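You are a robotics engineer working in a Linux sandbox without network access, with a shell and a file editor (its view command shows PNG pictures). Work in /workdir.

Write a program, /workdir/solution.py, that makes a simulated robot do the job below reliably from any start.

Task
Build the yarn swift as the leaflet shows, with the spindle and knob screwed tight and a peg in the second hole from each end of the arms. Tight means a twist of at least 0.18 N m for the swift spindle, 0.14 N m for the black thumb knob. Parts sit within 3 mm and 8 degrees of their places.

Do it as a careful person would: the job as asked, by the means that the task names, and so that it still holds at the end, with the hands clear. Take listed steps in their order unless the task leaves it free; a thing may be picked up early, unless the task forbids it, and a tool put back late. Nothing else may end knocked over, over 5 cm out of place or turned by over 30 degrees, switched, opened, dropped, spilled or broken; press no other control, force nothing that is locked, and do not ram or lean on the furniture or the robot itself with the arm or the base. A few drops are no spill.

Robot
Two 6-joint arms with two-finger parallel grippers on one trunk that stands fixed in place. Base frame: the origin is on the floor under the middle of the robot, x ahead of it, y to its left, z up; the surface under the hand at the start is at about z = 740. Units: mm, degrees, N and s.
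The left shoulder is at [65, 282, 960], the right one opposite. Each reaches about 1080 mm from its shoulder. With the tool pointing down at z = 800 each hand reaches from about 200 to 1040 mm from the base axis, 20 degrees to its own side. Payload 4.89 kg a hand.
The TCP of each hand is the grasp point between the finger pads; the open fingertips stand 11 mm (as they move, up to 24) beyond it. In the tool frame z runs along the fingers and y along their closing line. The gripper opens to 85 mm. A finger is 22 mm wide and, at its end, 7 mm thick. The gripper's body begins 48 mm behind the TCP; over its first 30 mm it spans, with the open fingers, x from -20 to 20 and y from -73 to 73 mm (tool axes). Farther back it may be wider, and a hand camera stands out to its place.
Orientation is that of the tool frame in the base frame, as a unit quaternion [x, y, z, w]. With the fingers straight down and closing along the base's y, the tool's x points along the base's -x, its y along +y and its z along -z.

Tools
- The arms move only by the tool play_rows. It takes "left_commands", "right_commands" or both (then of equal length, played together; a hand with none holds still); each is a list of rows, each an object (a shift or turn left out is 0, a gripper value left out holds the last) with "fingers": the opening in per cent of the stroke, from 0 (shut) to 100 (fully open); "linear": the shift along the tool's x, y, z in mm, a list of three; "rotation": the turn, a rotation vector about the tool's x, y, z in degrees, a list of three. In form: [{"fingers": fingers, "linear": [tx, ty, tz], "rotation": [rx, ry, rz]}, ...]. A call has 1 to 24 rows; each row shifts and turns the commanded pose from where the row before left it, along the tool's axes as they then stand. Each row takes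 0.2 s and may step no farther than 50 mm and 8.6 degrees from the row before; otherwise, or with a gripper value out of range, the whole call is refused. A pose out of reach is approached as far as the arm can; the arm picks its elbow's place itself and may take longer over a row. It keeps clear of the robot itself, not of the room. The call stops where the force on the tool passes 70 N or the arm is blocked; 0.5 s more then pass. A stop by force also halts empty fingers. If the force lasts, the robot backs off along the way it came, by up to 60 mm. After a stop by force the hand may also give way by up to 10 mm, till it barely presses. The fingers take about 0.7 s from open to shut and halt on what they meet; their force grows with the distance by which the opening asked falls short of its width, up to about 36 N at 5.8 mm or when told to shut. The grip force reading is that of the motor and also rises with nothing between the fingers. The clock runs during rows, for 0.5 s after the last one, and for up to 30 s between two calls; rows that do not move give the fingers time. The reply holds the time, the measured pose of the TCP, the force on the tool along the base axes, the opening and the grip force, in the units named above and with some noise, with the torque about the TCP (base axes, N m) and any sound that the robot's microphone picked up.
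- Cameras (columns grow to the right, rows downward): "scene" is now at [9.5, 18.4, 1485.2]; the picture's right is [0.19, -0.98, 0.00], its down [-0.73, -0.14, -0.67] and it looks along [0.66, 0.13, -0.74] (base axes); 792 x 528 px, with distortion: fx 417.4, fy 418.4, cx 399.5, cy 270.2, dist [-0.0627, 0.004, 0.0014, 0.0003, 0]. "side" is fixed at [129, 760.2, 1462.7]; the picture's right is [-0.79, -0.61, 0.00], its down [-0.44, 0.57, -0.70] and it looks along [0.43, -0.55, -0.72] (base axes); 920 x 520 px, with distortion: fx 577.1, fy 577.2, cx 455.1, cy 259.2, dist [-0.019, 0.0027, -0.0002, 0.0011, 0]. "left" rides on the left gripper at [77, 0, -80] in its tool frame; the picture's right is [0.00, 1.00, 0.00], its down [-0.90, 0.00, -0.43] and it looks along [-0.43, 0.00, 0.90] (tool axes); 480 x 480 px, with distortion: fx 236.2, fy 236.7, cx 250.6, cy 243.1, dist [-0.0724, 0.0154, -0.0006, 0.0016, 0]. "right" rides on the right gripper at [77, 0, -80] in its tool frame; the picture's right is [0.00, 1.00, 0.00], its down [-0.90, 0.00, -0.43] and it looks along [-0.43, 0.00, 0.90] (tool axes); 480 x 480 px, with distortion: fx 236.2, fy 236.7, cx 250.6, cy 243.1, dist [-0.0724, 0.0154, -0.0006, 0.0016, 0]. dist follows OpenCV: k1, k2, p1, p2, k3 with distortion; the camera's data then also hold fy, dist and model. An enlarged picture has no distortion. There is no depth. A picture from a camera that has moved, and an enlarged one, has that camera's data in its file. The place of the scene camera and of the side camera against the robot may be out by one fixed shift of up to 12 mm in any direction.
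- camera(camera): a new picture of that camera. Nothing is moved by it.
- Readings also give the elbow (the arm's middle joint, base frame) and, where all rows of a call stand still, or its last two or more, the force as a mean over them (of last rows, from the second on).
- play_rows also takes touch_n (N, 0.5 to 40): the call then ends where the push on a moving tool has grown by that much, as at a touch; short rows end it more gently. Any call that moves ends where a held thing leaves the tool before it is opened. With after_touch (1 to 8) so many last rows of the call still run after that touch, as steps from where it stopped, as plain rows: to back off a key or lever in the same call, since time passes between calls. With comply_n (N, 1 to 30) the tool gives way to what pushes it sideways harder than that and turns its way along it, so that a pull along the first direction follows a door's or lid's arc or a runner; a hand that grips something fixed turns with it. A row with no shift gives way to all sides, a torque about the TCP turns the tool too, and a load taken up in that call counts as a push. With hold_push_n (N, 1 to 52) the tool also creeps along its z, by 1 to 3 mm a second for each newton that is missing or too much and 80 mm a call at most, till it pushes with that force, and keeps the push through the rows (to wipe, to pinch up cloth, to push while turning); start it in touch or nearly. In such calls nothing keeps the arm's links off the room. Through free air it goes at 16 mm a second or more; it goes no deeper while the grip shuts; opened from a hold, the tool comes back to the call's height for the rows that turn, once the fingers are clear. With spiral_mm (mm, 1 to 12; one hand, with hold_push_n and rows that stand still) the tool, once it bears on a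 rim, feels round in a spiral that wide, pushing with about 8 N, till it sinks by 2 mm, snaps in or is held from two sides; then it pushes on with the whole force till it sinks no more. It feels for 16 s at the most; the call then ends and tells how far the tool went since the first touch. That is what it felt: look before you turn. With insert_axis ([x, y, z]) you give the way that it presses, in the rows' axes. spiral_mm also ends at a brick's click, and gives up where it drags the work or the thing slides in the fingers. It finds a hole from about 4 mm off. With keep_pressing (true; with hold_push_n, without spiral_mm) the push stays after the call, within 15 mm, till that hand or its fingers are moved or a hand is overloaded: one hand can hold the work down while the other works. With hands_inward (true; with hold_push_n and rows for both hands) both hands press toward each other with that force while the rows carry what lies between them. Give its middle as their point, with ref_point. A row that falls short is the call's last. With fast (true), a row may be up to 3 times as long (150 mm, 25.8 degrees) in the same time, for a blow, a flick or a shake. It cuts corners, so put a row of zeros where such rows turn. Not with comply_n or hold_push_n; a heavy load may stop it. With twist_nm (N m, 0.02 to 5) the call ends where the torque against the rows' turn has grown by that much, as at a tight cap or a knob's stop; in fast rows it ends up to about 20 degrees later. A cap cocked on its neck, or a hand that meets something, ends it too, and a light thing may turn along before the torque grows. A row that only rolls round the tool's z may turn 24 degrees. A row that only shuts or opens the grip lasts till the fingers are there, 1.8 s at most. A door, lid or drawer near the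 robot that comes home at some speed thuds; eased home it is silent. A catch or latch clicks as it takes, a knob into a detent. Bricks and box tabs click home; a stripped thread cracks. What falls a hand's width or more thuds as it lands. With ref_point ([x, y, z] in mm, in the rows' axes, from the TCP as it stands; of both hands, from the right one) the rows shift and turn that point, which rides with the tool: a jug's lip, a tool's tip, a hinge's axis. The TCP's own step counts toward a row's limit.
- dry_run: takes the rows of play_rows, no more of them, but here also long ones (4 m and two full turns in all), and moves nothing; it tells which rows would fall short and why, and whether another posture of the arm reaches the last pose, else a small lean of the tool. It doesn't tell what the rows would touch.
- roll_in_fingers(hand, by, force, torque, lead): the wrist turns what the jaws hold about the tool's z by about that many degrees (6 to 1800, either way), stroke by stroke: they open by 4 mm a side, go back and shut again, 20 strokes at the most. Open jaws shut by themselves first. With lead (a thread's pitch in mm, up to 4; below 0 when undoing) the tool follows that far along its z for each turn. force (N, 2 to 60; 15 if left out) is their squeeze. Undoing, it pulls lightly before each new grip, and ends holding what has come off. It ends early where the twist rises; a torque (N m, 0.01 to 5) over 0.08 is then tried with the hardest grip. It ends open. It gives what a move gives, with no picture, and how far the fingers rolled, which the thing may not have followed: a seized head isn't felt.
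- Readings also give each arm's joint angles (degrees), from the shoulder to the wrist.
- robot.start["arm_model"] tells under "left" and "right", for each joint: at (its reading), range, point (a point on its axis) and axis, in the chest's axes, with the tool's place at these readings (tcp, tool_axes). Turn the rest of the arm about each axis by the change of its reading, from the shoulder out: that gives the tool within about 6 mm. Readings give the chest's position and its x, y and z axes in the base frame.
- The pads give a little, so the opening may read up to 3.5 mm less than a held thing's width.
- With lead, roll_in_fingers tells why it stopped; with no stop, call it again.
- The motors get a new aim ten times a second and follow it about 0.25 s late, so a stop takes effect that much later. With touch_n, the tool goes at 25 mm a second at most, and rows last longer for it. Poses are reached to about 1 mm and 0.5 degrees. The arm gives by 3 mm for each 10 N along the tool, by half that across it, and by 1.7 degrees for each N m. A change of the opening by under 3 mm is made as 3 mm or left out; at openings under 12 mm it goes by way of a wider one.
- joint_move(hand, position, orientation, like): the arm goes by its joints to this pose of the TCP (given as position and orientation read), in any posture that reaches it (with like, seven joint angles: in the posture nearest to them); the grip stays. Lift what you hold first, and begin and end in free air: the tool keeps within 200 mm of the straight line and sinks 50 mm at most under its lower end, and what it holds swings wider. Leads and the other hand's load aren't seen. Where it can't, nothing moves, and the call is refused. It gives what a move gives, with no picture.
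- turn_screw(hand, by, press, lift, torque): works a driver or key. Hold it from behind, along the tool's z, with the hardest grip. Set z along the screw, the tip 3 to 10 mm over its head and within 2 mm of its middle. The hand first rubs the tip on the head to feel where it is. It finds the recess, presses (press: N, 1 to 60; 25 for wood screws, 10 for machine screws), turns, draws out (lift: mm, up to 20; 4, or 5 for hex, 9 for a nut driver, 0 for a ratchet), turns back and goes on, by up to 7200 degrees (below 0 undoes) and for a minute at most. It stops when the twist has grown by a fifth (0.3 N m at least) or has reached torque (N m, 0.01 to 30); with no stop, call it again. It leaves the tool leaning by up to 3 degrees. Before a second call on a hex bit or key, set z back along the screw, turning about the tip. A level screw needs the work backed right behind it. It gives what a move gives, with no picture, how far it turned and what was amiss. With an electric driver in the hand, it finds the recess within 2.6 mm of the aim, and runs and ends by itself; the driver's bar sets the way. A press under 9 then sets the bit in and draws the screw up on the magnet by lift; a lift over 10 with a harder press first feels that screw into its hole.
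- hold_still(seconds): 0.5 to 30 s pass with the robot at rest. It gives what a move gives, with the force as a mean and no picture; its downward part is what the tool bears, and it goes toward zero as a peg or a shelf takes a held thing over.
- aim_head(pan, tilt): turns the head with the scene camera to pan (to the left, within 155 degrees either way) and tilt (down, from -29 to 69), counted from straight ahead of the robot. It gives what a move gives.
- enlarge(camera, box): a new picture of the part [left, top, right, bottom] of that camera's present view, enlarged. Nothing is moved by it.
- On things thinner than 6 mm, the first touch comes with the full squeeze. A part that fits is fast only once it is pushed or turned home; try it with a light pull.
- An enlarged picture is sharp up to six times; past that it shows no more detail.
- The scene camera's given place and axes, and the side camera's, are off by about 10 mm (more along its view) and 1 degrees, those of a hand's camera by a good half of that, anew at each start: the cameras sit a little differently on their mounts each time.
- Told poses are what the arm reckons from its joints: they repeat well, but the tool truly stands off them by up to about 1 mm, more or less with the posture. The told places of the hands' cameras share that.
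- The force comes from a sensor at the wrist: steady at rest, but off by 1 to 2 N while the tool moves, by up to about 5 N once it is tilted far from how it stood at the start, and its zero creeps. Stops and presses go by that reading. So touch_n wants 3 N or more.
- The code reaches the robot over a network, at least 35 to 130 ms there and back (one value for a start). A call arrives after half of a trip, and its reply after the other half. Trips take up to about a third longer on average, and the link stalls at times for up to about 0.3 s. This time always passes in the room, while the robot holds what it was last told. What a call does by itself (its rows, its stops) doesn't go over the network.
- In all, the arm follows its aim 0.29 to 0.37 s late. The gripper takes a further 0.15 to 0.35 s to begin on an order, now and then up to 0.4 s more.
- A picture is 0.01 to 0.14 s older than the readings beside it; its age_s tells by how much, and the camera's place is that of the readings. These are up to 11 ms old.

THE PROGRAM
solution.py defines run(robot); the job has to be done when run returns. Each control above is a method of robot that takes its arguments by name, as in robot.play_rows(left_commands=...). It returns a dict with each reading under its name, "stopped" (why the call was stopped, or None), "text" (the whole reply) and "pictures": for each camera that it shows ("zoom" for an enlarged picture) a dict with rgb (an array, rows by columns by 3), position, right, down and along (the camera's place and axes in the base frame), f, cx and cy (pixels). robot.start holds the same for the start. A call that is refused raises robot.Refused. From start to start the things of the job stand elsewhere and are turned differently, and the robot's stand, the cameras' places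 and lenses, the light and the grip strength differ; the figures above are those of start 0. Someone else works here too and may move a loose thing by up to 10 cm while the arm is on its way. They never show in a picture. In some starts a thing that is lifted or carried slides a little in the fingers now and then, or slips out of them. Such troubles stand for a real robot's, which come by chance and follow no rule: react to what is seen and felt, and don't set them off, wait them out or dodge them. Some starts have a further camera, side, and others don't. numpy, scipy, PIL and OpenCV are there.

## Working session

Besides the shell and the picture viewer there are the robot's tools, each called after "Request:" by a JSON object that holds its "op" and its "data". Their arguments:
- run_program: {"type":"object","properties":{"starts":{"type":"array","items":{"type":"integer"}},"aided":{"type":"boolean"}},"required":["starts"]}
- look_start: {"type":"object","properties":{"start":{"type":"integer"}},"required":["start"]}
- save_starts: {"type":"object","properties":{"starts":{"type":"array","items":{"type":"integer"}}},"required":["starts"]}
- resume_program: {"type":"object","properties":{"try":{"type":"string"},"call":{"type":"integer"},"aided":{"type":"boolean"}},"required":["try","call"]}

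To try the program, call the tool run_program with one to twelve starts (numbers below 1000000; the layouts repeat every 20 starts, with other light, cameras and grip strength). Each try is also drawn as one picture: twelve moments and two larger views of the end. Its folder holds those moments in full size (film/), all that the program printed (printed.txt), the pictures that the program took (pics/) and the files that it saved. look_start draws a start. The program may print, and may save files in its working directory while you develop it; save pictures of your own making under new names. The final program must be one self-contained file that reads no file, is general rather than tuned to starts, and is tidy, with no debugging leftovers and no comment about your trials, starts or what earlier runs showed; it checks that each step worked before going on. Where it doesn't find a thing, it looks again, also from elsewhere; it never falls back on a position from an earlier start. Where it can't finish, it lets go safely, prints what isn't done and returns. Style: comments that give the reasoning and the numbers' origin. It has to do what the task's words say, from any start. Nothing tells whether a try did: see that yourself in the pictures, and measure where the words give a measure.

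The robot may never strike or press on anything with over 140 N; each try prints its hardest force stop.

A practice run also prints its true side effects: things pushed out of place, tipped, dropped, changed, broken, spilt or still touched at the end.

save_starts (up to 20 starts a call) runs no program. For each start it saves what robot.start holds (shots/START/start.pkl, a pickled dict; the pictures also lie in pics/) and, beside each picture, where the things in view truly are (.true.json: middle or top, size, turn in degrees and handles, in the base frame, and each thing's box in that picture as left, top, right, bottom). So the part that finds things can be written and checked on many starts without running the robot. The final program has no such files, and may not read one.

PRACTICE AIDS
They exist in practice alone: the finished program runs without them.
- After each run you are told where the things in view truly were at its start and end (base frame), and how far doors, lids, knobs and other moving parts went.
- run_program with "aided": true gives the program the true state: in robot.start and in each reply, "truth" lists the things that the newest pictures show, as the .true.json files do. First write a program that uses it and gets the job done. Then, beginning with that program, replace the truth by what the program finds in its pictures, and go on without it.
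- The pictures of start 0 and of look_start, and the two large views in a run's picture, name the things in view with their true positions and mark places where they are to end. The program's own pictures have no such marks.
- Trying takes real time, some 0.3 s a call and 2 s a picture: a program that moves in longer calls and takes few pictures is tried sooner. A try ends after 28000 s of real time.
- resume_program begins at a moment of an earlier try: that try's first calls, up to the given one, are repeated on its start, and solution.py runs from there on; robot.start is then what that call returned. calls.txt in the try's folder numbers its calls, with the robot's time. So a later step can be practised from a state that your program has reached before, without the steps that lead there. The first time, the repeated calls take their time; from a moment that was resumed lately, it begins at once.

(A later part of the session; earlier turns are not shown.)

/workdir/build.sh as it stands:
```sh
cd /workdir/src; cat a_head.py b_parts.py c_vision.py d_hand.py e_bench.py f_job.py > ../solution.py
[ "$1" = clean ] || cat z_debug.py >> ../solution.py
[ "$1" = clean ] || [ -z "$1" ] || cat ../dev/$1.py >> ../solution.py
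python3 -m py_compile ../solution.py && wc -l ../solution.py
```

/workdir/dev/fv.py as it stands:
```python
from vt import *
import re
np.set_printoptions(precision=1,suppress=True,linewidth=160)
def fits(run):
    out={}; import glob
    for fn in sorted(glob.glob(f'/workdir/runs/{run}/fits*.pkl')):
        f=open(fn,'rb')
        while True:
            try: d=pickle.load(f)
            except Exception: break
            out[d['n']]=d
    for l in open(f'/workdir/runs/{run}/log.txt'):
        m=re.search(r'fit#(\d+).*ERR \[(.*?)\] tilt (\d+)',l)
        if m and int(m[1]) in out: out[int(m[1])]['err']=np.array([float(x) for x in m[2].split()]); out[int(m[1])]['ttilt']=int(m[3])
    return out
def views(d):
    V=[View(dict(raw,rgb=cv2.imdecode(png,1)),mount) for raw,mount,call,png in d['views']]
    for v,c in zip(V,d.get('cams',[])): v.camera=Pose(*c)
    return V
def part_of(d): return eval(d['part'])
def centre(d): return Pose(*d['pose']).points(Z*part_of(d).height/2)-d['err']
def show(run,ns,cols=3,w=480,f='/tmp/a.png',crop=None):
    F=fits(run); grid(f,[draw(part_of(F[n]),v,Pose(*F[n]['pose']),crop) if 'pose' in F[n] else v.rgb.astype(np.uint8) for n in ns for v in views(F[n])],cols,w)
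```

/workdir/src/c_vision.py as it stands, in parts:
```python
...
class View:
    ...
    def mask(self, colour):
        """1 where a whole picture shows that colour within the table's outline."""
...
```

```bash
cd /workdir; L=runs/038_start4/log.txt; grep -E ">>>|real" $L; grep HELD $L | sed 's/\[[^]]*\]//g' | cut -c1-90; grep neighbour $L | sed 's/.*q \([0-9.]*\).* d \[\([^]]*\)\].*/\1 \2/' | awk '{printf "%s%s", (NR%5==1? "\nq"$1" ":" "), $4}'; echo; grep "peg_is_in" $L | sed 's/.*q \([0-9.]*\).*\] tilt \([0-9.]*\) yaw.*/\1\/\2/' | tr '\n' ' '
```

```text
2074.9 c849 real 1020.1272537708282 cpu 85.391858618
1315.5 c57 HELD pale t0 y32 dark t0 y-58 |  t0  t0  t0  t0
1355.6 c100 HELD pale t0 y32 dark t0 y-58 |  t0  t0  t0  t0
1389.1 c138 HELD pale t0 y32 dark t0 y-58 |  t0  t0  t0  t0
1435.2 c181 HELD pale t0 y32 dark t0 y-58 |  t0  t1  t0  t0
1472.6 c222 HELD pale t0 y32 dark t0 y-58 |  t1  t0  t0  t0
1507.3 c261 HELD pale t0 y32 dark t0 y-58 |  t0  t0  t0  t0
1545.0 c303 HELD pale t0 y32 dark t0 y-58 |  t0  t0  t0  t0
1584.1 c340 HELD pale t0 y32 dark t0 y-58 |  t0  t1  t0  t0
1657.5 c413 HELD pale t0 y45 dark t0 y-43 |  t0  t0  t0  t0
1689.6 c449 HELD pale t0 y45 dark t0 y-43 |  t0  t0  t1  t0
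1728.2 c487 HELD pale t0 y45 dark t0 y-43 |  t0  t0  t0  t0
1767.0 c525 HELD pale t0 y45 dark t0 y-43 |  t0  t0  t0  t0
1804.3 c566 HELD pale t0 y45 dark t0 y-43 |  t1  t0  t0  t0
1839.0 c605 HELD pale t0 y45 dark t0 y-43 |  t0  t0  t1  t0
1881.5 c646 HELD pale t0 y45 dark t0 y-43 |  t0  t0  t0  t1
1921.6 c685 HELD pale t0 y45 dark t0 y-43 |  t0  t0  t0  t0
1956.4 c724 HELD pale t0 y45 dark t0 y-43 |  t1  t0  t0  t0
1989.3 c761 HELD pale t0 y45 dark t0 y-43 |  t0  t0  t1  t0
2027.2 c798 HELD pale t0 y45 dark t0 y-43 |  t0  t0  t0  t1
2069.8 c839 HELD pale t0 y45 dark t0 y-43 |  t0  t0  t0  t0

q0.61 0.1 0. 0. 0.1 0.1
q0.58 -0.6 -0. -0.1 -0.1 -0.1
q0.56 -0.4 -0.1 0. -0.1 -0.1
q0.61 -0.5 -0.2 -0.1 -0.2 -0.2
q0.59 0.2 -0.1 -0.2 0. -0.
q0.61 -0.7 -0. 0. -0.1 0.
q0.57 -0.1 0. 0. 0. 0.
q0.60 -0.6 0. 0.1 0.2 0.1
q0.61 -0.1 0.1 0.1 0.1 0.
q0.63 -0.9 -0.1 -0.1 -0.1 -0.1
q0.55 -0.3 0. 0. 0. 0.
q0.62 -0.6 -0.3 -0.2 -0.1 -0.1
q0.61 -0.3 0. 0. 0. 0.
q0.61 -0.8 -0.1 0. -0.1 -0.
q0.51 -0.2 0. 0. -0. -0.
q0.64 -0.6 -0.1 -0. -0. -0.
q0.61 -0.2 -0.1 -0. -0. 0.
q0.62 -0.6 -0.1 -0.1 -0.1 -0.1
q0.53 -0.3 0. 0. -0. 0.
q0.61 -0.6 0. -0. -0. -0.
0.81/0.2 0.81/0.2 0.87/0.2 0.87/0.2 0.85/0.0 0.86/0.1 0.73/0.2 0.73/0.2 0.80/0.1 0.80/0.1 0.86/0.2 0.86/0.2 0.85/0.1 0.86/0.0 0.73/0.2 0.72/0.1 0.80/0.1 0.80/0.2 0.86/0.2 0.85/0.2 0.86/0.1 0.86/0.1 0.72/0.2 0.72/0.2 0.71/0.1 0.71/0.1 0.85/0.1 0.85/0.2 0.86/0.2 0.86/0.1 0.65/0.1 0.64/0.1 0.72/0.1 0.72/0.1 0.85/0.2 0.85/0.1 0.85/0.2 0.85/0.2 0.64/0.1 0.64/0.1 0.71/0.1 0.71/0.0 0.86/0.2 0.85/0.2 0.85/0.1 0.85/0.2 0.64/0.1 0.63/0.1 0.70/0.2 0.70/0.1 0.86/0.2 0.86/0.2 0.86/0.1 0.86/0.1 0.64/0.1 0.64/0.1 
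```

```bash
cd /workdir; rm -rf src_v4; cp -r src src_v4; sh build.sh; nproc; free -g | head -2; df -h . | tail -1
```

```text
1915 ../solution.py
2
               total        used        free      shared  buff/cache   available
Mem:               3           0           3           0           0           3
/dev/vda        252G  2.7G   79G   4% /
```

Request:
{"op": "run_program", "data": {"starts": [1,5,7,10,12,13], "aided": true}}

```text
start 1: the program ran to its end; ended at 1090 s after 777 calls; force stops 0; side effects: none; picture: runs/039_start1/film.png
truly, at the start (base frame, mm): notched swift foot middle [605.0, 15.0, 752.0], turned 178.0 degrees; swift cross foot middle [599.0, 310.0, 757.0], turned 174.0 degrees; wooden spacer middle [548.0, -101.0, 757.0], turned -37.0 degrees; nylon bearing ring middle [432.0, -114.0, 750.0], turned -121.0 degrees; brass washer middle [519.0, -264.0, 750.0], turned 104.0 degrees; pale swift arm middle [603.0, 517.0, 755.0], turned -2.0 degrees; dark swift arm middle [600.0, 437.0, 755.0], turned -2.0 degrees; yarn peg middle [710.0, -124.0, 800.0], turned -89.0 degrees; yarn peg middle [710.0, -199.0, 800.0], turned -89.0 degrees; yarn peg middle [711.0, -274.0, 800.0], turned -89.0 degrees; yarn peg middle [631.0, -275.0, 800.0], turned -89.0 degrees; swift spindle middle [630.0, -125.0, 801.0], turned -89.0 degrees; black thumb knob middle [440.0, -289.0, 756.0], turned 107.0 degrees; leaflet middle [929.0, 280.0, 873.0], turned -97.0 degrees; parts board middle [595.0, -200.0, 754.0], turned -89.0 degrees; parts board middle [600.0, 437.0, 743.0], turned -92.0 degrees
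truly, at the end (base frame, mm): notched swift foot middle [554.0, 103.0, 752.0], turned 120.0 degrees; swift cross foot middle [554.0, 103.0, 752.0], turned -149.0 degrees; wooden spacer middle [555.0, 102.0, 791.0], turned -51.0 degrees; nylon bearing ring middle [554.0, 102.0, 806.0], turned -133.0 degrees; brass washer middle [554.0, 103.0, 833.0], turned 101.0 degrees; pale swift arm middle [554.0, 102.0, 820.0], turned -60.0 degrees; dark swift arm middle [554.0, 102.0, 820.0], turned 30.0 degrees; yarn peg middle [666.0, 165.0, 866.0], turned -89.0 degrees; yarn peg middle [491.0, 213.0, 866.0], turned -89.0 degrees; yarn peg middle [617.0, -9.0, 866.0], turned -89.0 degrees; yarn peg middle [443.0, 39.0, 866.0], turned -89.0 degrees; swift spindle middle [554.0, 103.0, 796.0], turned -118.0 degrees; black thumb knob middle [554.0, 103.0, 849.0], turned -147.0 degrees; parts board middle [600.0, 437.0, 743.0], turned -92.0 degrees; parts board middle [595.0, -200.0, 754.0], turned -89.0 degrees
392 the spindle is tight at 0.31 N m
406 the spacer is no longer where it was seen; starting this step again
850 the thumb knob is tight at 0.31 N m
1042 the peg catches in its hole; trying again
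1080 done: set the four pegs

start 5: the program ran to its end; ended at 294 s after 203 calls; force stops 0; side effects: none; picture: runs/039_start5/film.png
truly, at the start (base frame, mm): notched swift foot middle [617.0, 134.0, 752.0], turned 81.0 degrees; swift cross foot middle [595.0, 360.0, 758.0], turned 0.0 degrees; wooden spacer middle [532.0, -150.0, 757.0], turned 73.0 degrees; nylon bearing ring middle [460.0, -70.0, 750.0], turned -19.0 degrees; brass washer middle [689.0, -334.0, 744.0], turned 40.0 degrees; pale swift arm middle [595.0, 520.0, 755.0], turned 0.0 degrees; dark swift arm middle [595.0, 440.0, 755.0], turned 0.0 degrees; yarn peg middle [704.0, -96.0, 800.0], turned -85.0 degrees; yarn peg middle [710.0, -171.0, 800.0], turned -85.0 degrees; yarn peg middle [716.0, -246.0, 800.0], turned -85.0 degrees; yarn peg middle [636.0, -252.0, 800.0], turned -85.0 degrees; swift spindle middle [624.0, -103.0, 801.0], turned -85.0 degrees; black thumb knob middle [484.0, -275.0, 756.0], turned 170.0 degrees; parts board middle [595.0, 440.0, 743.0], turned -90.0 degrees; leaflet middle [911.0, 191.0, 873.0], turned -91.0 degrees; parts board middle [595.0, -180.0, 754.0], turned -85.0 degrees
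truly, at the end (base frame, mm): notched swift foot middle [554.0, 126.0, 752.0], turned 45.0 degrees; swift cross foot middle [595.0, 360.0, 758.0], turned 0.0 degrees; wooden spacer middle [532.0, -150.0, 757.0], turned 73.0 degrees; nylon bearing ring middle [460.0, -70.0, 750.0], turned -19.0 degrees; brass washer middle [689.0, -334.0, 744.0], turned 40.0 degrees; pale swift arm middle [595.0, 520.0, 755.0], turned 0.0 degrees; dark swift arm middle [595.0, 440.0, 755.0], turned 0.0 degrees; yarn peg middle [704.0, -96.0, 800.0], turned -85.0 degrees; yarn peg middle [710.0, -171.0, 800.0], turned -85.0 degrees; yarn peg middle [716.0, -246.0, 800.0], turned -85.0 degrees; yarn peg middle [636.0, -252.0, 800.0], turned -85.0 degrees; swift spindle middle [624.0, -103.0, 801.0], turned -85.0 degrees; black thumb knob middle [484.0, -275.0, 756.0], turned 170.0 degrees; parts board middle [595.0, 440.0, 743.0], turned -90.0 degrees; parts board middle [595.0, -180.0, 754.0], turned -85.0 degrees
85 the notched foot is no longer where it was seen; starting this step again
129 the notched foot is not in its place
155 the notched foot is not in its place
181 the notched foot is not in its place
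208 the notched foot is not in its place
233 the notched foot is not in its place
259 the notched foot is not in its place
285 the notched foot is not in its place
285 stopped, because the notched foot could not be fitted
285 not done: lay the notched foot; fit the cross foot; screw in the spindle; slide on the spacer; slide on the nylon ring; slide on the pale arm; fit the dark arm; slide on the washer; screw on the knob; set the four pegs

start 7: the program ran to its end; ended at 1223 s after 795 calls; force stops 0; side effects: none; picture: runs/039_start7/film.png
truly, at the start (base frame, mm): notched swift foot middle [604.0, -18.0, 752.0], turned -140.0 degrees; swift cross foot middle [595.0, 210.0, 758.0], turned 0.0 degrees; wooden spacer middle [491.0, -452.0, 757.0], turned 75.0 degrees; nylon bearing ring middle [424.0, -282.0, 748.0], turned -79.0 degrees; brass washer middle [426.0, -409.0, 747.0], turned -52.0 degrees; pale swift arm middle [551.0, 390.0, 755.0], turned 173.0 degrees; dark swift arm middle [595.0, 290.0, 755.0], turned 0.0 degrees; yarn peg middle [710.0, -275.0, 800.0], turned -90.0 degrees; yarn peg middle [710.0, -350.0, 800.0], turned -90.0 degrees; yarn peg middle [710.0, -425.0, 800.0], turned -90.0 degrees; yarn peg middle [630.0, -425.0, 800.0], turned -90.0 degrees; swift spindle middle [630.0, -275.0, 801.0], turned -90.0 degrees; black thumb knob middle [616.0, -381.0, 756.0], turned -156.0 degrees; parts board middle [595.0, -350.0, 754.0], turned -90.0 degrees; parts board middle [595.0, 290.0, 743.0], turned -90.0 degrees; leaflet middle [930.0, 52.0, 873.0], turned -81.0 degrees
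truly, at the end (base frame, mm): notched swift foot middle [556.0, -11.0, 752.0], turned -141.0 degrees; swift cross foot middle [556.0, -11.0, 752.0], turned -50.0 degrees; wooden spacer middle [556.0, -11.0, 791.0], turned 69.0 degrees; nylon bearing ring middle [555.0, -12.0, 806.0], turned -82.0 degrees; brass washer middle [555.0, -12.0, 833.0], turned -53.0 degrees; pale swift arm middle [555.0, -12.0, 820.0], turned -142.0 degrees; dark swift arm middle [555.0, -12.0, 820.0], turned -51.0 degrees; yarn peg middle [657.0, 66.0, 866.0], turned -90.0 degrees; yarn peg middle [475.0, 88.0, 866.0], turned -90.0 degrees; yarn peg middle [636.0, -111.0, 866.0], turned -90.0 degrees; yarn peg middle [454.0, -90.0, 866.0], turned -90.0 degrees; swift spindle middle [556.0, -11.0, 796.0], turned -110.0 degrees; black thumb knob middle [556.0, -11.0, 849.0], turned -130.0 degrees; parts board middle [595.0, -350.0, 754.0], turned -90.0 degrees; parts board middle [595.0, 290.0, 743.0], turned -90.0 degrees
422 the spindle is tight at 0.37 N m
983 the thumb knob is tight at 0.32 N m
1212 done: set the four pegs

start 10: the program ran to its end; ended at 182 s after 119 calls; force stops 0; side effects: none; picture: runs/039_start10/film.png
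truly, at the start (base frame, mm): notched swift foot middle [779.0, -111.0, 752.0], turned 23.0 degrees; swift cross foot middle [773.0, 190.0, 756.0], turned 5.0 degrees; wooden spacer middle [704.0, -251.0, 757.0], turned -138.0 degrees; nylon bearing ring middle [707.0, -320.0, 750.0], turned 77.0 degrees; brass washer middle [650.0, -477.0, 748.0], turned 163.0 degrees; pale swift arm middle [720.0, 391.0, 755.0], turned 6.0 degrees; dark swift arm middle [729.0, 312.0, 755.0], turned 6.0 degrees; yarn peg middle [860.0, -275.0, 800.0], turned -90.0 degrees; yarn peg middle [860.0, -350.0, 800.0], turned -90.0 degrees; yarn peg middle [860.0, -425.0, 800.0], turned -90.0 degrees; yarn peg middle [780.0, -425.0, 800.0], turned -90.0 degrees; swift spindle middle [780.0, -275.0, 801.0], turned -90.0 degrees; black thumb knob middle [579.0, -447.0, 754.0], turned 137.0 degrees; parts board middle [729.0, 312.0, 743.0], turned -84.0 degrees; parts board middle [745.0, -350.0, 754.0], turned -90.0 degrees
truly, at the end (base frame, mm): notched swift foot middle [779.0, -111.0, 752.0], turned 23.0 degrees; swift cross foot middle [773.0, 190.0, 756.0], turned 5.0 degrees; wooden spacer middle [704.0, -251.0, 757.0], turned -138.0 degrees; nylon bearing ring middle [707.0, -320.0, 750.0], turned 77.0 degrees; brass washer middle [650.0, -477.0, 748.0], turned 163.0 degrees; pale swift arm middle [720.0, 391.0, 755.0], turned 6.0 degrees; dark swift arm middle [729.0, 312.0, 755.0], turned 6.0 degrees; yarn peg middle [860.0, -275.0, 800.0], turned -90.0 degrees; yarn peg middle [860.0, -350.0, 800.0], turned -90.0 degrees; yarn peg middle [860.0, -425.0, 800.0], turned -90.0 degrees; yarn peg middle [780.0, -425.0, 800.0], turned -90.0 degrees; swift spindle middle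 [780.0, -275.0, 801.0], turned -90.0 degrees; black thumb knob middle [579.0, -447.0, 754.0], turned 137.0 degrees; parts board middle [729.0, 312.0, 743.0], turned -84.0 degrees; parts board middle [745.0, -350.0, 754.0], turned -90.0 degrees
74 the notched foot lies so that it cannot be taken; starting this step again
87 the notched foot lies so that it cannot be taken; starting this step again
100 the notched foot lies so that it cannot be taken; starting this step again
116 the notched foot lies so that it cannot be taken; starting this step again
130 the notched foot lies so that it cannot be taken; starting this step again
143 the notched foot lies so that it cannot be taken; starting this step again
157 the notched foot lies so that it cannot be taken; starting this step again
170 the notched foot lies so that it cannot be taken; starting this step again
173 stopped, because the notched foot could not be fitted
173 not done: lay the notched foot; fit the cross foot; screw in the spindle; slide on the spacer; slide on the nylon ring; slide on the pale arm; fit the dark arm; slide on the washer; screw on the knob; set the four pegs

start 12: the program ran to its end; ended at 1141 s after 854 calls; force stops 0; side effects: none; picture: runs/039_start12/film.png
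truly, at the start (base frame, mm): notched swift foot middle [698.0, 4.0, 752.0], turned -156.0 degrees; swift cross foot middle [678.0, 193.0, 758.0], turned 165.0 degrees; wooden spacer middle [572.0, -407.0, 757.0], turned 160.0 degrees; nylon bearing ring middle [633.0, -297.0, 750.0], turned -95.0 degrees; brass washer middle [547.0, -460.0, 750.0], turned 81.0 degrees; pale swift arm middle [688.0, 368.0, 755.0], turned -5.0 degrees; dark swift arm middle [682.0, 288.0, 755.0], turned -5.0 degrees; yarn peg middle [810.0, -275.0, 800.0], turned -90.0 degrees; yarn peg middle [810.0, -350.0, 800.0], turned -90.0 degrees; yarn peg middle [810.0, -425.0, 800.0], turned -90.0 degrees; yarn peg middle [730.0, -425.0, 800.0], turned -90.0 degrees; swift spindle middle [730.0, -275.0, 801.0], turned -90.0 degrees; black thumb knob middle [719.0, -479.0, 753.0], turned 35.0 degrees; parts board middle [682.0, 288.0, 743.0], turned -95.0 degrees; parts board middle [695.0, -350.0, 754.0], turned -90.0 degrees
truly, at the end (base frame, mm): notched swift foot middle [657.0, -33.0, 752.0], turned -149.0 degrees; swift cross foot middle [657.0, -33.0, 752.0], turned 122.0 degrees; wooden spacer middle [657.0, -33.0, 791.0], turned 161.0 degrees; nylon bearing ring middle [656.0, -33.0, 806.0], turned -95.0 degrees; brass washer middle [547.0, -460.0, 750.0], turned 81.0 degrees; pale swift arm middle [656.0, -33.0, 820.0], turned 23.0 degrees; dark swift arm middle [657.0, -33.0, 829.0], turned -67.0 degrees; yarn peg middle [810.0, -275.0, 800.0], turned -90.0 degrees; yarn peg middle [810.0, -350.0, 800.0], turned -90.0 degrees; yarn peg middle [810.0, -425.0, 800.0], turned -90.0 degrees; yarn peg middle [730.0, -425.0, 800.0], turned -90.0 degrees; swift spindle middle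 [657.0, -33.0, 796.0], turned -118.0 degrees; black thumb knob middle [719.0, -479.0, 753.0], turned 35.0 degrees; parts board middle [695.0, -350.0, 754.0], turned -90.0 degrees; parts board middle [682.0, 288.0, 743.0], turned -95.0 degrees
70 the notched foot lies so that it cannot be taken; starting this step again
420 the spindle is tight at 0.34 N m
510 the nylon ring stopped 48 mm short; trying again
606 the dark arm slipped out of the fingers; starting this step again
616 the dark arm is not in its place
653 the dark arm stopped 39 mm short; trying again
665 the dark arm stopped 40 mm short; trying again
680 the dark arm stopped 39 mm short; trying again
707 the dark arm is not in its place
734 the dark arm stopped 39 mm short; trying again
747 the dark arm stopped 39 mm short; trying again
756 the dark arm stopped 39 mm short; trying again
770 the dark arm stopped 38 mm short; trying again
779 the dark arm stopped 39 mm short; trying again
794 the dark arm stopped 39 mm short; trying again
809 the dark arm stopped 39 mm short; trying again
830 the dark arm is not in its place
856 the dark arm stopped 39 mm short; trying again
872 the dark arm stopped 39 mm short; trying again
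881 the dark arm stopped 39 mm short; trying again
906 the dark arm is not in its place
933 the dark arm stopped 38 mm short; trying again
950 the dark arm stopped 38 mm short; trying again
965 the dark arm stopped 39 mm short; trying again
987 the dark arm is not in its place
1011 the dark arm stopped 38 mm short; trying again
1028 the dark arm stopped 39 mm short; trying again
1041 the dark arm stopped 39 mm short; trying again
1064 the dark arm is not in its place
1097 the dark arm is not in its place
1132 the dark arm is not in its place
1132 stopped, because the dark arm could not be fitted
1132 not done: fit the dark arm; slide on the washer; screw on the knob; set the four pegs

start 13: the program ran to its end; ended at 775 s after 505 calls; force stops 0; side effects: none; picture: runs/039_start13/film.png
truly, at the start (base frame, mm): notched swift foot middle [669.0, -61.0, 752.0], turned 96.0 degrees; swift cross foot middle [589.0, 188.0, 758.0], turned 11.0 degrees; wooden spacer middle [612.0, -389.0, 757.0], turned 164.0 degrees; nylon bearing ring middle [482.0, -320.0, 749.0], turned 122.0 degrees; brass washer middle [576.0, -217.0, 744.0], turned -101.0 degrees; pale swift arm middle [675.0, 424.0, 753.0], turned 2.0 degrees; dark swift arm middle [626.0, 291.0, 755.0], turned -2.0 degrees; yarn peg middle [760.0, -275.0, 800.0], turned -90.0 degrees; yarn peg middle [760.0, -350.0, 800.0], turned -90.0 degrees; yarn peg middle [760.0, -425.0, 800.0], turned -90.0 degrees; yarn peg middle [680.0, -425.0, 800.0], turned -90.0 degrees; swift spindle middle [680.0, -275.0, 801.0], turned -90.0 degrees; black thumb knob middle [538.0, -456.0, 756.0], turned 39.0 degrees; parts board middle [645.0, -350.0, 754.0], turned -90.0 degrees; parts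 board middle [626.0, 291.0, 743.0], turned -92.0 degrees; leaflet middle [962.0, 76.0, 873.0], turned -92.0 degrees
truly, at the end (base frame, mm): notched swift foot middle [606.0, -38.0, 752.0], turned 129.0 degrees; swift cross foot middle [606.0, -38.0, 752.0], turned 40.0 degrees; wooden spacer middle [606.0, -38.0, 791.0], turned 164.0 degrees; nylon bearing ring middle [606.0, -38.0, 806.0], turned 122.0 degrees; brass washer middle [603.0, -85.0, 752.0], turned -41.0 degrees; pale swift arm middle [606.0, -38.0, 820.0], turned -52.0 degrees; dark swift arm middle [605.0, -38.0, 820.0], turned 38.0 degrees; yarn peg middle [760.0, -278.0, 800.0], turned -89.0 degrees; yarn peg middle [761.0, -353.0, 800.0], turned -89.0 degrees; yarn peg middle [762.0, -428.0, 800.0], turned -89.0 degrees; yarn peg middle [682.0, -429.0, 800.0], turned -89.0 degrees; swift spindle middle [606.0, -38.0, 796.0], turned -99.0 degrees; black thumb knob middle [540.0, -462.0, 756.0], turned 40.0 degrees; parts board middle [646.0, -355.0, 754.0], turned -89.0 degrees; parts board middle [626.0, 291.0, 743.0], turned -92.0 degrees
413 the spindle is tight at 0.36 N m
653 the fingers missed the brass washer; starting this step again
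680 the brass washer slipped out of the fingers; starting this step again
690 the brass washer is not in its place
767 stopped, because the brass washer is nowhere to be seen
767 not done: slide on the washer; screw on the knob; set the four pegs
```

```bash
cd /workdir; head -42 runs/039_start5/log.txt | cut -c1-190; grep real runs/039*/log.txt
```

```text
   7.2 c8     spot spindle 801 ['0.33@632,-108', '0.18@871,-28', '0.16@808,118', '0.16@825,11']
   7.2 c8     spot peg 800 ['0.83@718,-175', '0.81@711,-101', '0.77@724,-249', '0.70@644,-256', '0.27@616,16']
   7.2 c8     spot spacer 754 ['0.82@541,-155', '0.17@610,3']
   7.2 c8     spot nylon ring 748 ['0.77@469,-76', '0.16@901,188', '0.16@893,44']
   7.2 c8     spot brass washer 748 []
   7.2 c8     spot thumb knob 753 ['0.54@486,-280', '0.30@611,-106', '0.29@640,-98', '0.25@525,-156', '0.22@699,-256']
   7.2 c8   survey#1 right [ 599.9 -250.4 1180.2]
  16.8 c12     spot notched foot 755 ['0.78@609,123', '0.40@613,145', '0.39@630,508', '0.39@551,508']
  16.8 c12     spot cross foot 755 ['0.77@589,351', '0.42@550,429', '0.41@565,352', '0.39@629,428']
  16.8 c12     spot pale arm 752 ['0.73@591,512', '0.38@624,512', '0.21@600,84', '0.19@608,131']
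  16.8 c12     spot dark arm 752 ['0.75@590,431', '0.40@557,432', '0.36@623,432', '0.22@591,353']
  16.8 c12   survey#2 left [ 600.2  250.4 1180.6]
  25.9 c16   fit#3 inspect notched foot q 0.43 [625.  121.7 753.1] tilt 14.3 yaw 80.8 d [15.9 -1.4  8. ] | ERR [  5.1 -11.6  12.7] tilt 0 dyaw -0.2
  46.5 c31   mount left [8.96, 4.96, 5.38, -0.04, 0.06, -0.29] [618.1 133.4 750.1] tilt 0.0 yaw 80.6
  51.5 c34     spot notched foot 755 ['0.79@617,133', '0.41@635,517', '0.40@620,155', '0.39@556,517']
  51.5 c34     spot cross foot 755 ['0.85@596,359', '0.41@569,359', '0.34@635,438', '0.23@556,444']
  51.5 c34     spot pale arm 752 ['0.76@596,520', '0.39@629,520', '0.21@607,93', '0.19@616,142']
  51.5 c34     spot dark arm 752 ['0.75@596,440', '0.21@598,360', '0.18@633,365', '0.18@559,356']
  51.5 c34   survey#4 left [ 607.5  317.8 1138.8]
  59.9 c38   fit#5 inspect notched foot q 0.83 [618.1 132.5 743.5] tilt 0.7 yaw 80.9 d [ 1.1 -0.3  0.8] | ERR [ 1.2 -1.5  3.5] tilt 0 dyaw -0.1
  64.8 c41     spot notched foot 755 ['0.79@617,132', '0.40@621,157', '0.16@635,520']
  64.8 c41     spot cross foot 755 ['0.73@597,360', '0.39@557,436', '0.37@634,434', '0.28@661,433']
  64.8 c41     spot pale arm 752 ['0.65@597,520', '0.38@630,521', '0.22@621,171', '0.20@614,129']
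  64.8 c41     spot dark arm 752 ['0.65@597,440', '0.34@630,440', '0.33@564,440', '0.23@572,368']
  64.8 c41   survey#6 left [ 598.1  132.5 1140.4]
  64.8 c41   site [554. 126. 740.]
  72.0 c44     spot notched foot 755 ['0.81@617,133', '0.41@620,154', '0.40@635,517', '0.40@556,517']
  72.0 c44     spot cross foot 755 ['0.87@595,359', '0.43@622,360', '0.31@633,440', '0.22@557,443']
  72.0 c44     spot pale arm 752 ['0.76@596,520', '0.39@629,520', '0.21@620,166', '0.21@607,93']
  72.0 c44     spot dark arm 752 ['0.75@596,440', '0.37@629,440', '0.23@597,360', '0.19@558,356']
  72.0 c44   survey#7 left [ 607.9  326.2 1141.3]
  80.7 c48   fit#8 inspect notched foot q 0.81 [618.1 132.5 743.8] tilt 0.5 yaw 80.9 d [ 1.4 -0.5  0.4] | ERR [ 1.2 -1.5  3.8] tilt 0 dyaw -0.1
  80.7 c48   grasp left notched foot [618.3 132.4 746. ] tilt 0.0 yaw 80.9 tool yaw 81 lean 0 open 52 clear 100.5
  84.6 c51   fit#9 pick notched foot q 0.21 [616.6 133.5 746. ] tilt 0.0 yaw 78.9 d [-1.7  1.1  0. ] | ERR [-59.4   6.5   6. ] tilt 0 dyaw -0.1
  84.6 c51 >>> the notched foot is no longer where it was seen; starting this step again
  93.6 c56     spot notched foot 755 ['0.73@696,124', '0.41@636,517', '0.40@556,517', '0.30@659,518']
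  93.6 c56     spot cross foot 755 ['0.88@595,359', '0.41@567,360', '0.26@556,443', '0.26@635,443']
  93.6 c56     spot pale arm 752 ['0.75@596,520', '0.38@629,520', '0.38@562,520', '0.20@698,107']
  93.6 c56     spot dark arm 752 ['0.76@596,440', '0.37@629,440', '0.19@619,364', '0.18@571,356']
  93.6 c56   survey#10 left [ 606.9  326.3 1139.1]
 102.0 c60   fit#11 inspect notched foot q 0.83 [698.3 123.9 743.4] tilt 0.7 yaw 77.5 d [ 1.8 -0.1 -0.9] | ERR [ 1.4 -1.2  3.4] tilt 0 dyaw -0.5
 102.0 c60   grasp left notched foot [698.5 123.8 746. ] tilt 0.0 yaw 77.5 tool yaw 77 lean 0 open 52 clear 102.9
runs/039_start1/log.txt:1089.6 c777 real 1408.4204514026642 cpu 90.6481632
runs/039_start10/log.txt: 181.7 c119 real 197.88311624526978 cpu 47.687902535
runs/039_start12/log.txt:1140.7 c854 real 1431.0316388607025 cpu 107.981289127
runs/039_start13/log.txt: 774.6 c505 real 904.6907465457916 cpu 80.429791785
runs/039_start5/log.txt: 294.4 c203 real 314.28800535202026 cpu 38.941094306000004
runs/039_start7/log.txt:1222.6 c795 real 1541.4970636367798 cpu 143.654805879
```

```bash
cd /workdir; grep -v spot runs/039_start12/log.txt | awk '$1<90' | cut -c1-170; echo; grep -v spot runs/039_start12/log.txt | awk '$1>488 && $1<712' | sed 's/  */ /g' | cut -c1-150
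```

```text
   7.3 c8   survey#1 right [ 599.7 -249.2 1180.6]
  16.6 c12   survey#2 left [ 599.3  250.8 1179.9]
  23.6 c16   fit#3 inspect notched foot q 0.64 [699.7   3.8 733. ] tilt 1.4 yaw 23.9 d [ 6.2 -6.6 -9. ] | ERR [ 2.  -0.3 -7. ] tilt 0 dyaw -0.1
  41.6 c31   mount left [1.23, -0.12, -9.65, -0.31, 0.07, -0.39] [698.    4.6 740. ] tilt 0.0 yaw 23.8
  46.4 c34   survey#4 left [ 689.7  184.9 1140. ]
  53.5 c38   fit#5 inspect notched foot q 0.82 [697.4   3.8 739. ] tilt 0.6 yaw 24.2 d [ 0.  -3.2 -6.3] | ERR [-0.6 -0.4 -1. ] tilt 0 dyaw 0.2
  57.0 c41   survey#6 left [ 630.1    3.  1139.6]
  57.0 c41   site [654. -34. 740.]
  63.0 c44   survey#7 left [ 687.3  186.4 1139.6]
  69.8 c48   fit#8 inspect notched foot q 0.49 [726.1 368.7 739.1] tilt 8.8 yaw -4.1 d [ 2.7  6.8 -3.6] | ERR [ 27.9 362.9  -1.1] tilt 0 dyaw -28.1
  69.8 c48   no grasp left notched foot [726.1 368.7 739.1] tilt 8.8 yaw -4.1
  69.8 c48   no grasp left notched foot [726.1 368.7 739.1] tilt 8.8 yaw -4.1
  69.8 c48 >>> the notched foot lies so that it cannot be taken; starting this step again
  75.8 c53   survey#9 left [ 701.9  280.  1140.6]
  81.6 c57   fit#10 inspect notched foot q 0.81 [697.5   3.7 739.3] tilt 0.7 yaw 24.1 d [-0.9 -2.9 -2.6] | ERR [-0.4 -0.5 -0.7] tilt 0 dyaw 0.1
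  81.6 c57   grasp left notched foot [697.6   3.4 740. ] tilt 0.0 yaw 24.1 tool yaw 24 lean 0 open 52 clear 47.9
  84.9 c60   fit#11 pick notched foot q 0.80 [697.4   3.4 740. ] tilt 0.0 yaw 24.2 d [-0.2  0.   0. ] | ERR [-0.6 -0.6  0. ] tilt 0 dyaw 0.2

 494.0 c321 shut w 42.0 [ 634.2 -297.2 769.4]
 498.1 c324 fit#43 measure_grip nylon ring q 0.59 [700.7 -31.3 873.6] tilt 0.7 yaw -0.2 d [ 0.6 0.1 -0.6] | ERR [ 0.6 -0.3 -0.9] tilt 0
 498.1 c324 held [ 0. 0.2 24. ] axis [0.9 0.1]
 498.1 c325 fit#44 check spacer q 0.50 [655.8 -31.8 780. ] tilt 0.0 yaw 0.0 d [0.3 0. 0. ] | ERR [0.8 0.2 0. ] tilt 0
 498.1 c326 fit#45 aim rod's tip q 0.50 [656. -31.8 850. ] tilt 0.0 yaw 0.0 d [0.2 0. 0. ] | ERR [1. 0.2]
 507.4 c334 land off [0.8 0.2 0.1]
 510.2 c335 r {'touch_n': 5} STOP p [656.9 -31.5 873.5] yaw 0.3 F [-0.3 0.1 0.3] Tz 0.01 w 41.6
 510.2 c335 lower 844.0 off [0.7 0.5 5.5] STOP [-0.3 0.1 0.3]
 510.2 c335 >>> the nylon ring stopped 48 mm short; trying again
 511.9 c336 lower 864.0 off [ 0.4 0.4 -0.5] [ 0.1 0.2 -0.7]
 512.9 c338 fit#46 measure_grip nylon ring q 0.57 [703.4 -32.3 876.5] tilt 0.5 yaw -0.2 d [ 2.6 -0.7 0.9] | ERR [ 0.3 -0.3 0. ] tilt 0
 512.9 c338 held [-2.6 -0.4 23. ] axis [1.5 0.5]
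 512.9 c339 fit#47 check spacer q 0.52 [655.6 -31.8 780. ] tilt 0.0 yaw 0.0 d [-0.3 0. 0. ] | ERR [0.6 0.2 0. ] tilt 0
 512.9 c340 fit#48 aim rod's tip q 0.46 [655.7 -31.7 850. ] tilt 0.0 yaw 0.0 d [0.1 0.1 0. ] | ERR [0.7 0.3]
 518.0 c344 land off [ 0.2 -0. -0.1]
 521.1 c345 lower 844.0 off [ 0. 0.4 -0.6] [-0.4 0.5 -0.1]
 523.8 c346 lower 806.0 off [0. 0.2 1. ] [-0.4 0.2 0.1]
 525.6 c347 lower 802.0 off [0. 0. 0.1] [-0.3 0.2 1.6]
 531.6 c354 fit#49 is_seated nylon ring q 0.59 [655.1 -31.2 802.4] tilt 0.0 yaw 0.0 d [-0.5 0.6 -2.6] | ERR [ 0.1 -0.2 0.9] tilt 0
 531.6 c354 >>> done: slide on the nylon ring
 540.2 c358 survey#50 left [ 684.1 328.8 1140.4]
 544.9 c362 fit#51 inspect pale arm q 0.80 [688.1 367.5 745.7] tilt 1.4 yaw -4.4 d [ 1.1 -0.7 1.2] | ERR [ 0.1 -0.7 -0.3] tilt 0 dyaw 0.6
 544.9 c362 grasp left pale arm [688.1 367.1 746. ] tilt 0.0 yaw -4.4 tool yaw -4 lean 0 open 46 clear 26.0
 548.4 c365 fit#52 pick pale arm q 0.75 [688.2 367. 746. ] tilt 0.0 yaw -4.4 d [ 0.1 -0.1 0. ] | ERR [ 0.2 -1. 0. ] tilt 0 dyaw 0.6
 556.0 c371 shut w 33.9 [723.7 363.8 772.2]
 560.6 c374 fit#53 measure_grip pale arm q 0.52 [626.4 14.1 873.8] tilt 0.2 yaw 32.0 d [ 0.7 -1.4 -0.3] | ERR [ 0.4 -0.9 -0.2] tilt 0 dyaw 0.0
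 560.6 c374 held [35.8 -1. 26.5] axis [-0. -0.2]
 560.6 c375 fit#54 check nylon ring q 0.58 [655.3 -31.2 802. ] tilt 0.0 yaw 0.0 d [ 0.2 -0.1 0. ] | ERR [ 0.3 -0.2 0.5] tilt 0
 560.6 c376 fit#55 aim rod's tip q 0.77 [655.6 -31.6 850. ] tilt 0.0 yaw 32.0 d [ 0.2 -0.4 0. ] | ERR [ 0.6 -0.6]
 564.7 c379 land off [0.1 0.1 0. ]
 567.8 c380 lower 844.0 off [-0.1 -0.2 0. ] [-0.6 0.2 -0.5]
 574.1 c382 lower 815.0 off [ 0.1 -0. -1.6] [-0.4 0.4 -0.4]
 575.4 c383 lower 811.0 off [ 0.3 -0.3 0.5] [-0.6 0.4 -0.5]
 580.5 c389 fit#56 is_seated pale arm q 0.51 [655.6 -31.4 811. ] tilt 1.1 yaw 32.1 d [ 0.3 -0.2 -3. ] | ERR [ 0.7 -0.6 -0. ] tilt 0 dyaw 0.1
 580.5 c389 >>> done: slide on the pale arm
 585.5 c392 survey#57 left [ 680.3 288.8 1141.1]
 590.4 c396 fit#58 inspect dark arm q 0.77 [681.8 288. 745.6] tilt 2.1 yaw -4.4 d [ 0.9 -0.2 1.5] | ERR [-0.2 -0.3 -0.4] tilt 0 dyaw 0.6
 590.4 c396 grasp left dark arm [681.8 287.4 746. ] tilt 0.0 yaw -4.4 tool yaw -4 lean 0 open 46 clear 122.3
 594.7 c399 fit#59 pick dark arm q 0.78 [681.5 287. 746. ] tilt 0.0 yaw -4.4 d [-0.3 -0.3 0. ] | ERR [-0.5 -1. 0. ] tilt 0 dyaw 0.6
 601.5 c404 shut w 33.9 [717.4 284.5 771.2]
 605.8 c407 STOPPED stopped in row 6 (left hand): the held thing left the tool; the commanded pose is now the measured one
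 605.8 c407 >>> the dark arm slipped out of the fingers; starting this step again
 611.7 c413 fit#60 is_seated dark arm q 0.15 [654.7 -30.2 803. ] tilt 1.7 yaw 121.8 d [ -1. 1.2 -11. ] | ERR [ -13.2 -172.5 59. ] tilt 176 dyaw -35.2
 614.7 c415 fit#61 check dark arm q 0.22 [657.7 -32.7 811. ] tilt 0.0 yaw 117.5 d [ 2.1 -1.3 0. ] | ERR [ -10.3 -174.7 67. ] tilt 176 dyaw -39.5
 616.4 c417 fit#62 check dark arm q 0.25 [646.7 -29. 811. ] tilt 0.0 yaw 122.5 d [-8.9 2.4 0. ] | ERR [ -21.3 -171. 67. ] tilt 176 dyaw -34.5
 616.4 c417 >>> the dark arm is not in its place
 621.2 c420 survey#63 left [ 718.9 138.3 1070.3]
 627.2 c424 fit#64 inspect dark arm q 0.67 [668. 142.7 743.7] tilt 4.6 yaw -22.5 d [1.2 0.7 0.5] | ERR [-0.1 -0. -0.3] tilt 176 dyaw 0.5
 627.2 c424 fit#65 inspect dark arm q 0.67 [668. 142.7 743.7] tilt 4.6 yaw -22.5 d [1.3 0.6 0.5] | ERR [-0.1 -0. -0.3] tilt 176 dyaw 0.5
 627.2 c424 fit#66 inspect dark arm q 0.67 [667.9 142.6 743.7] tilt 4.4 yaw -22.5 d [1.2 0.6 0.5] | ERR [-0.2 -0. -0.3] tilt 176 dyaw 0.5
 627.2 c424 fit#67 inspect dark arm q 0.67 [668. 142.7 743.7] tilt 4.5 yaw -22.5 d [1.3 0.6 0.5] | ERR [-0.2 -0. -0.3] tilt 176 dyaw 0.5
 627.2 c424 grasp left dark arm [667.7 141.3 746. ] tilt 0.0 yaw -22.5 tool yaw -22 lean 0 open 46 clear 26.7
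 634.5 c427 fit#68 pick dark arm q 0.53 [664.3 142.5 746. ] tilt 0.0 yaw -22.4 d [-3.4 1.2 0. ] | ERR [-3.7 0.5 2. ] tilt 176 dyaw 0.6
 640.8 c431 shut w 33.9 [697.5 129. 772.2]
 645.4 c435 fit#69 measure_grip dark arm q 0.43 [700.9 -3.5 873.8] tilt 0.8 yaw -57.4 d [-0.9 -0.2 -1.1] | ERR [-3.1 2.4 -0.2] tilt 178 dyaw 0.6
 645.4 c435 held [35.9 -1.1 27.6] axis [-0.6 0.1]
 645.4 c436 fit#70 check pale arm q 0.56 [655.3 -33.1 811. ] tilt 0.0 yaw 25.7 d [-0.4 -1.7 0. ] | ERR [-0.7 -0.1 0. ] tilt 0 dyaw -0.3
 645.4 c437 fit#71 aim rod's tip q 0.61 [655.3 -33.2 850. ] tilt 0.0 yaw 115.7 d [ 0.1 -0.1 0. ] | ERR [-0.7 -0.2]
 650.7 c441 land off [ 0. 0.2 -0. ]
 653.0 c442 l {'touch_n': 5} STOP p [671.7 -64.8 878.2] yaw -64.5 F [-0.3 0.3 1.3] Tz 0.01 w 33.9
 653.0 c442 lower 844.0 off [0. 0.2 6.4] STOP [-0.3 0.3 1.3]
 653.0 c442 >>> the dark arm stopped 39 mm short; trying again
 654.7 c443 lower 864.0 off [ 0. -0.2 -0.1] [ 0.1 0.3 -0.6]
 656.6 c446 fit#72 measure_grip dark arm q 0.40 [702.2 -3.8 873.5] tilt 2.2 yaw -64.5 d [ 0.1 -0.6 -1.2] | ERR [-2.9 2.5 0.5] tilt 178 dyaw 0.5
 656.6 c446 held [35.3 -1.3 28.8] axis [1.7 0.3]
 656.6 c447 fit#73 check pale arm q 0.58 [655.5 -33. 811. ] tilt 0.0 yaw 25.7 d [0.2 0.1 0. ] | ERR [-0.5 0. 0. ] tilt 0 dyaw -0.3
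 656.6 c448 fit#74 aim rod's tip q 0.63 [655.5 -33. 850. ] tilt 0.0 yaw 115.7 d [ 0.1 -0.1 0. ] | ERR [-0.5 -0. ]
 662.9 c453 land off [ 0.1 -0.1 -0.1]
 665.3 c454 l {'touch_n': 5} STOP p [672.1 -64.2 878.5] yaw -64.0 F [-0.1 0.3 1.6] Tz 0.00 w 33.9
 665.3 c454 lower 844.0 off [-0.2 0.7 6.5] STOP [-0.1 0.3 1.6]
 665.3 c454 >>> the dark arm stopped 40 mm short; trying again
 667.0 c455 lower 864.0 off [-0.1 0.9 -0.3] [-0.1 0. -0.7]
 668.9 c458 fit#75 measure_grip dark arm q 0.40 [702.3 -4. 874. ] tilt 0.4 yaw -64.5 d [ 0.4 0.1 -0.8] | ERR [-2.6 2. -0. ] tilt 179 dyaw 0.5
 668.9 c458 fit#76 measure_grip dark arm q 0.39 [703.3 -4.9 871.4] tilt 0.9 yaw -64.7 d [ 1.3 -0.8 -3.3] | ERR [-1.8 1.2 -2.6] tilt 179 dyaw 0.3
 668.9 c458 held [35.3 -0.9 29.6] axis [1.8 0.5]
 668.9 c459 fit#77 check pale arm q 0.58 [655.2 -32.9 811. ] tilt 0.0 yaw 25.6 d [-0.3 0.1 0. ] | ERR [-0.8 0.1 0. ] tilt 0 dyaw -0.4
 668.9 c460 fit#78 aim rod's tip q 0.61 [655.5 -33. 850. ] tilt 0.0 yaw 115.6 d [ 0.3 -0. 0. ] | ERR [-0.5 0. ]
 677.2 c466 land off [-0.1 -0. -0.2]
 680.0 c467 l {'touch_n': 5} STOP p [673.1 -65.9 878.5] yaw -63.3 F [-0.3 0.5 1.5] Tz 0.01 w 33.9
 680.0 c467 lower 844.0 off [0. 0.3 5.9] STOP [-0.3 0.5 1.5]
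 680.0 c467 >>> the dark arm stopped 39 mm short; trying again
 681.7 c468 lower 864.0 off [-0.2 0.3 0.1] [ 0. 0.2 -0.4]
 683.6 c471 fit#79 measure_grip dark arm q 0.40 [701.5 -4.1 875.2] tilt 0.1 yaw -64.4 d [ 0.3 -0. -0.1] | ERR [-2.5 2.9 -0.8] tilt 178 dyaw -0.4
 683.6 c471 held [35.1 -0.7 29.7] axis [1.9 0.6]
 683.6 c472 fit#80 check pale arm q 0.56 [655.5 -32.8 811. ] tilt 0.0 yaw 25.7 d [0.3 0.1 0. ] | ERR [-0.5 0.2 0. ] tilt 0 dyaw -0.3
 683.6 c473 fit#81 aim rod's tip q 0.61 [655.6 -32.9 850. ] tilt 0.0 yaw 115.7 d [ 0.1 -0.1 0. ] | ERR [-0.4 0.1]
 693.1 c481 land off [-0.7 0. -0. ]
 696.1 c482 lower 844.0 off [-0.5 1. -0.2] [-0.4 0.8 0.1]
 701.5 c483 l {'touch_n': 5} STOP p [669.3 -63.3 848.5] yaw -65.5 F [0.4 0.7 1. ] Tz 0.00 w 33.9
 701.5 c483 lower 815.0 off [-0.9 1. 4.9] STOP [0.4 0.7 1. ]
 706.6 c489 fit#82 is_seated dark arm q 0.44 [655.9 -33.3 819.4] tilt 0.5 yaw 114.7 d [ 0.4 -0.5 5.4] | ERR [-0. -0.3 -0.6] tilt 180 dyaw 0.7
 706.6 c489 >>> the dark arm is not in its place
 706.6 c489 grasp left dark arm [655.9 -33.3 819.4] tilt 0.5 yaw 114.7 tool yaw -65 lean 1 open 46 clear 7.9
 710.1 c492 fit#83 pick dark arm q 0.64 [655.6 -34.1 819.4] tilt 0.5 yaw 114.7 d [-0.3 -0.8 0. ] | ERR [-0.3 -1.1 -0.6] tilt 180 dyaw 0.7
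```

```bash
cd /workdir; awk '$1>635' runs/039_start13/log.txt | grep -E -v "spot (spindle|peg|spacer|nylon|thumb)" | sed 's/  */ /g' | cut -c1-150 | head -48; grep -h "slipped" runs/0*/printed.txt | sort -k3,4 | cut -c1-50
```

```text
 639.0 c409 fit#60 inspect brass washer q 0.64 [ 576.4 -216.2 739.2] tilt 1.4 yaw 0.0 d [ 0.8 2. -3.3] | ERR [ 0.3 0.8 -0.3] tilt 0
 639.0 c409 grasp right brass washer [ 576.2 -216.2 740. ] tilt 0.0 yaw 0.0 tool yaw 0 lean 0 open 40 clear 26.4
 643.9 c412 fit#61 pick brass washer q 0.63 [ 575.7 -217.1 740. ] tilt 0.0 yaw 0.0 d [-0.5 -0.8 0. ] | ERR [-0.3 -0.1 0.5] tilt 0
 649.1 c416 r {'touch_n': 6} STOP p [ 576. -217.1 768.6] yaw 0.1 F [-0.2 0.2 1. ] Tz -0.01 w 40.0
 650.6 c417 shut w 0.0 [ 575.7 -216.6 772.9]
 653.2 c419 >>> the fingers missed the brass washer; starting this step again
 660.3 c424 spot brass washer 748 ['0.74@576,-225']
 660.3 c424 survey#62 right [ 655.3 -337.2 1069.3]
 665.1 c428 fit#63 inspect brass washer q 0.64 [ 575.3 -223.3 740.5] tilt 0.9 yaw -0.1 d [-0.6 2. -1.7] | ERR [-0.8 -0.3 1. ] tilt 0
 665.1 c428 grasp right brass washer [ 575.2 -223.3 740. ] tilt 0.0 yaw -0.1 tool yaw -0 lean 0 open 40 clear 30.3
 669.2 c431 fit#64 pick brass washer q 0.60 [ 574.5 -223.3 740. ] tilt 0.0 yaw -0.1 d [-0.6 0.1 0. ] | ERR [-1.5 -0.3 0.5] tilt 0
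 675.5 c436 r {'touch_n': 6} STOP p [ 574.7 -223.4 768.4] yaw -0.5 F [-0.6 0.1 1.1] Tz 0.02 w 40.0
 676.8 c437 shut w 23.6 [ 574.7 -223.6 769.9]
 680.0 c439 STOPPED stopped in row 4 (right hand): the held thing left the tool; the commanded pose is now the measured one
 680.0 c439 TEXT ['heard: thud']
 680.0 c439 >>> the brass washer slipped out of the fingers; starting this step again
 685.7 c445 fit#65 is_seated brass washer q 0.12 [605.8 -37.5 835.2] tilt 0.0 yaw 0.0 d [1.2 1.8 3.2] | ERR [ 2.8 47.5 87.7] tilt 90
 687.9 c447 fit#66 check brass washer q 0.16 [602. -31.3 829. ] tilt 0.0 yaw 0.0 d [-2.6 8. 0. ] | ERR [-1. 53.7 81.5] tilt 90
 689.5 c449 fit#67 check brass washer q 0.19 [604.8 -30.1 829. ] tilt 0.0 yaw 0.0 d [0.1 9.2 0. ] | ERR [ 1.8 54.9 81.5] tilt 90
 689.5 c449 >>> the brass washer is not in its place
 693.4 c452 spot brass washer 748 []
 693.4 c452 survey#68 right [ 573.8 -223.2 1070.6]
 693.4 c452 spot brass washer 770 []
 693.4 c452 spot brass washer 800 []
 693.4 c452 spot brass washer 830 []
 698.2 c455 spot brass washer 748 []
 698.2 c455 survey#69 right [ 656.1 -372.2 1069.9]
 698.2 c455 spot brass washer 770 []
 698.2 c455 spot brass washer 800 []
 698.2 c455 spot brass washer 830 []
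 703.1 c458 spot brass washer 748 []
 703.1 c458 survey#70 right [ 599.7 -250.4 1180.2]
 703.1 c458 spot brass washer 770 []
 703.1 c458 spot brass washer 800 []
 703.1 c458 spot brass washer 830 []
 708.5 c461 spot brass washer 748 []
 708.5 c461 survey#71 right [ 479. 149.8 1078.7]
 708.5 c461 spot brass washer 770 []
 708.5 c461 spot brass washer 800 []
 708.5 c461 spot brass washer 830 []
 715.9 c465 spot brass washer 748 []
 715.9 c465 survey#72 right [ 677.3 111.4 1078.9]
 715.9 c465 spot brass washer 770 []
 715.9 c465 spot brass washer 800 []
 715.9 c465 spot brass washer 830 []
 720.5 c468 spot brass washer 748 []
 720.5 c468 survey#73 right [ 720. -99.3 1082. ]
 720.5 c468 spot brass washer 770 []
680 the brass washer slipped out of the fingers; s
172 the cross foot slipped out of the fingers; sta
606 the dark arm slipped out of the fingers; start
608 the dark arm slipped out of the fingers; start
481 the nylon ring slipped out of the fingers; sta
609 the pale arm slipped out of the fingers; start
1172 the peg slipped out of the fingers; starting 
1257 the peg slipped out of the fingers; starting 
```

```bash
cd /workdir/dev; cat ds.py | tail -12; cat > w16.py <<'E'
from fv import *
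ims=[]
for run,n in (('039_start13',62),('039_start13',68),('039_start13',73)):
    F=fits(run); v=views(F[n])[0]
    im=v.rgb.astype(np.uint8)[:300]; m=im.copy(); m[v.mask('board')[:300]>0]=(255,0,255); m[v.mask('table')[:300]>0]=(0,160,0); m[v.mask('brass')[:300]>0]=(255,0,0)
    ims.append(np.vstack([im,m]))
cv2.imwrite('/tmp/a.png',np.hstack(ims)[...,::-1])
E
python3 w16.py
```

```text
import pickle,numpy as np,cv2,glob
np.set_printoptions(precision=2,suppress=True,linewidth=160)
ST=[20,21,22,25,28,30,31,33,36,38]
def load(s): return pickle.load(open(f'/workdir/runs/011_start{s}/shots.pkl','rb'))
def grid(f,ims,cols,w=None):
    if w: ims=[cv2.resize(i,(w,int(i.shape[0]*w/i.shape[1])),interpolation=cv2.INTER_AREA if i.shape[1]>w else cv2.INTER_CUBIC) for i in ims]
    h=max(i.shape[0] for i in ims); w=max(i.shape[1] for i in ims)
    out=np.zeros((h*((len(ims)+cols-1)//cols),w*cols,3),np.uint8)
    for k,i in enumerate(ims):
        if i.ndim==2: i=np.dstack([i]*3)
        out[k//cols*h:k//cols*h+i.shape[0],k%cols*w:k%cols*w+i.shape[1]]=i
    cv2.imwrite(f,out[...,::-1])
```

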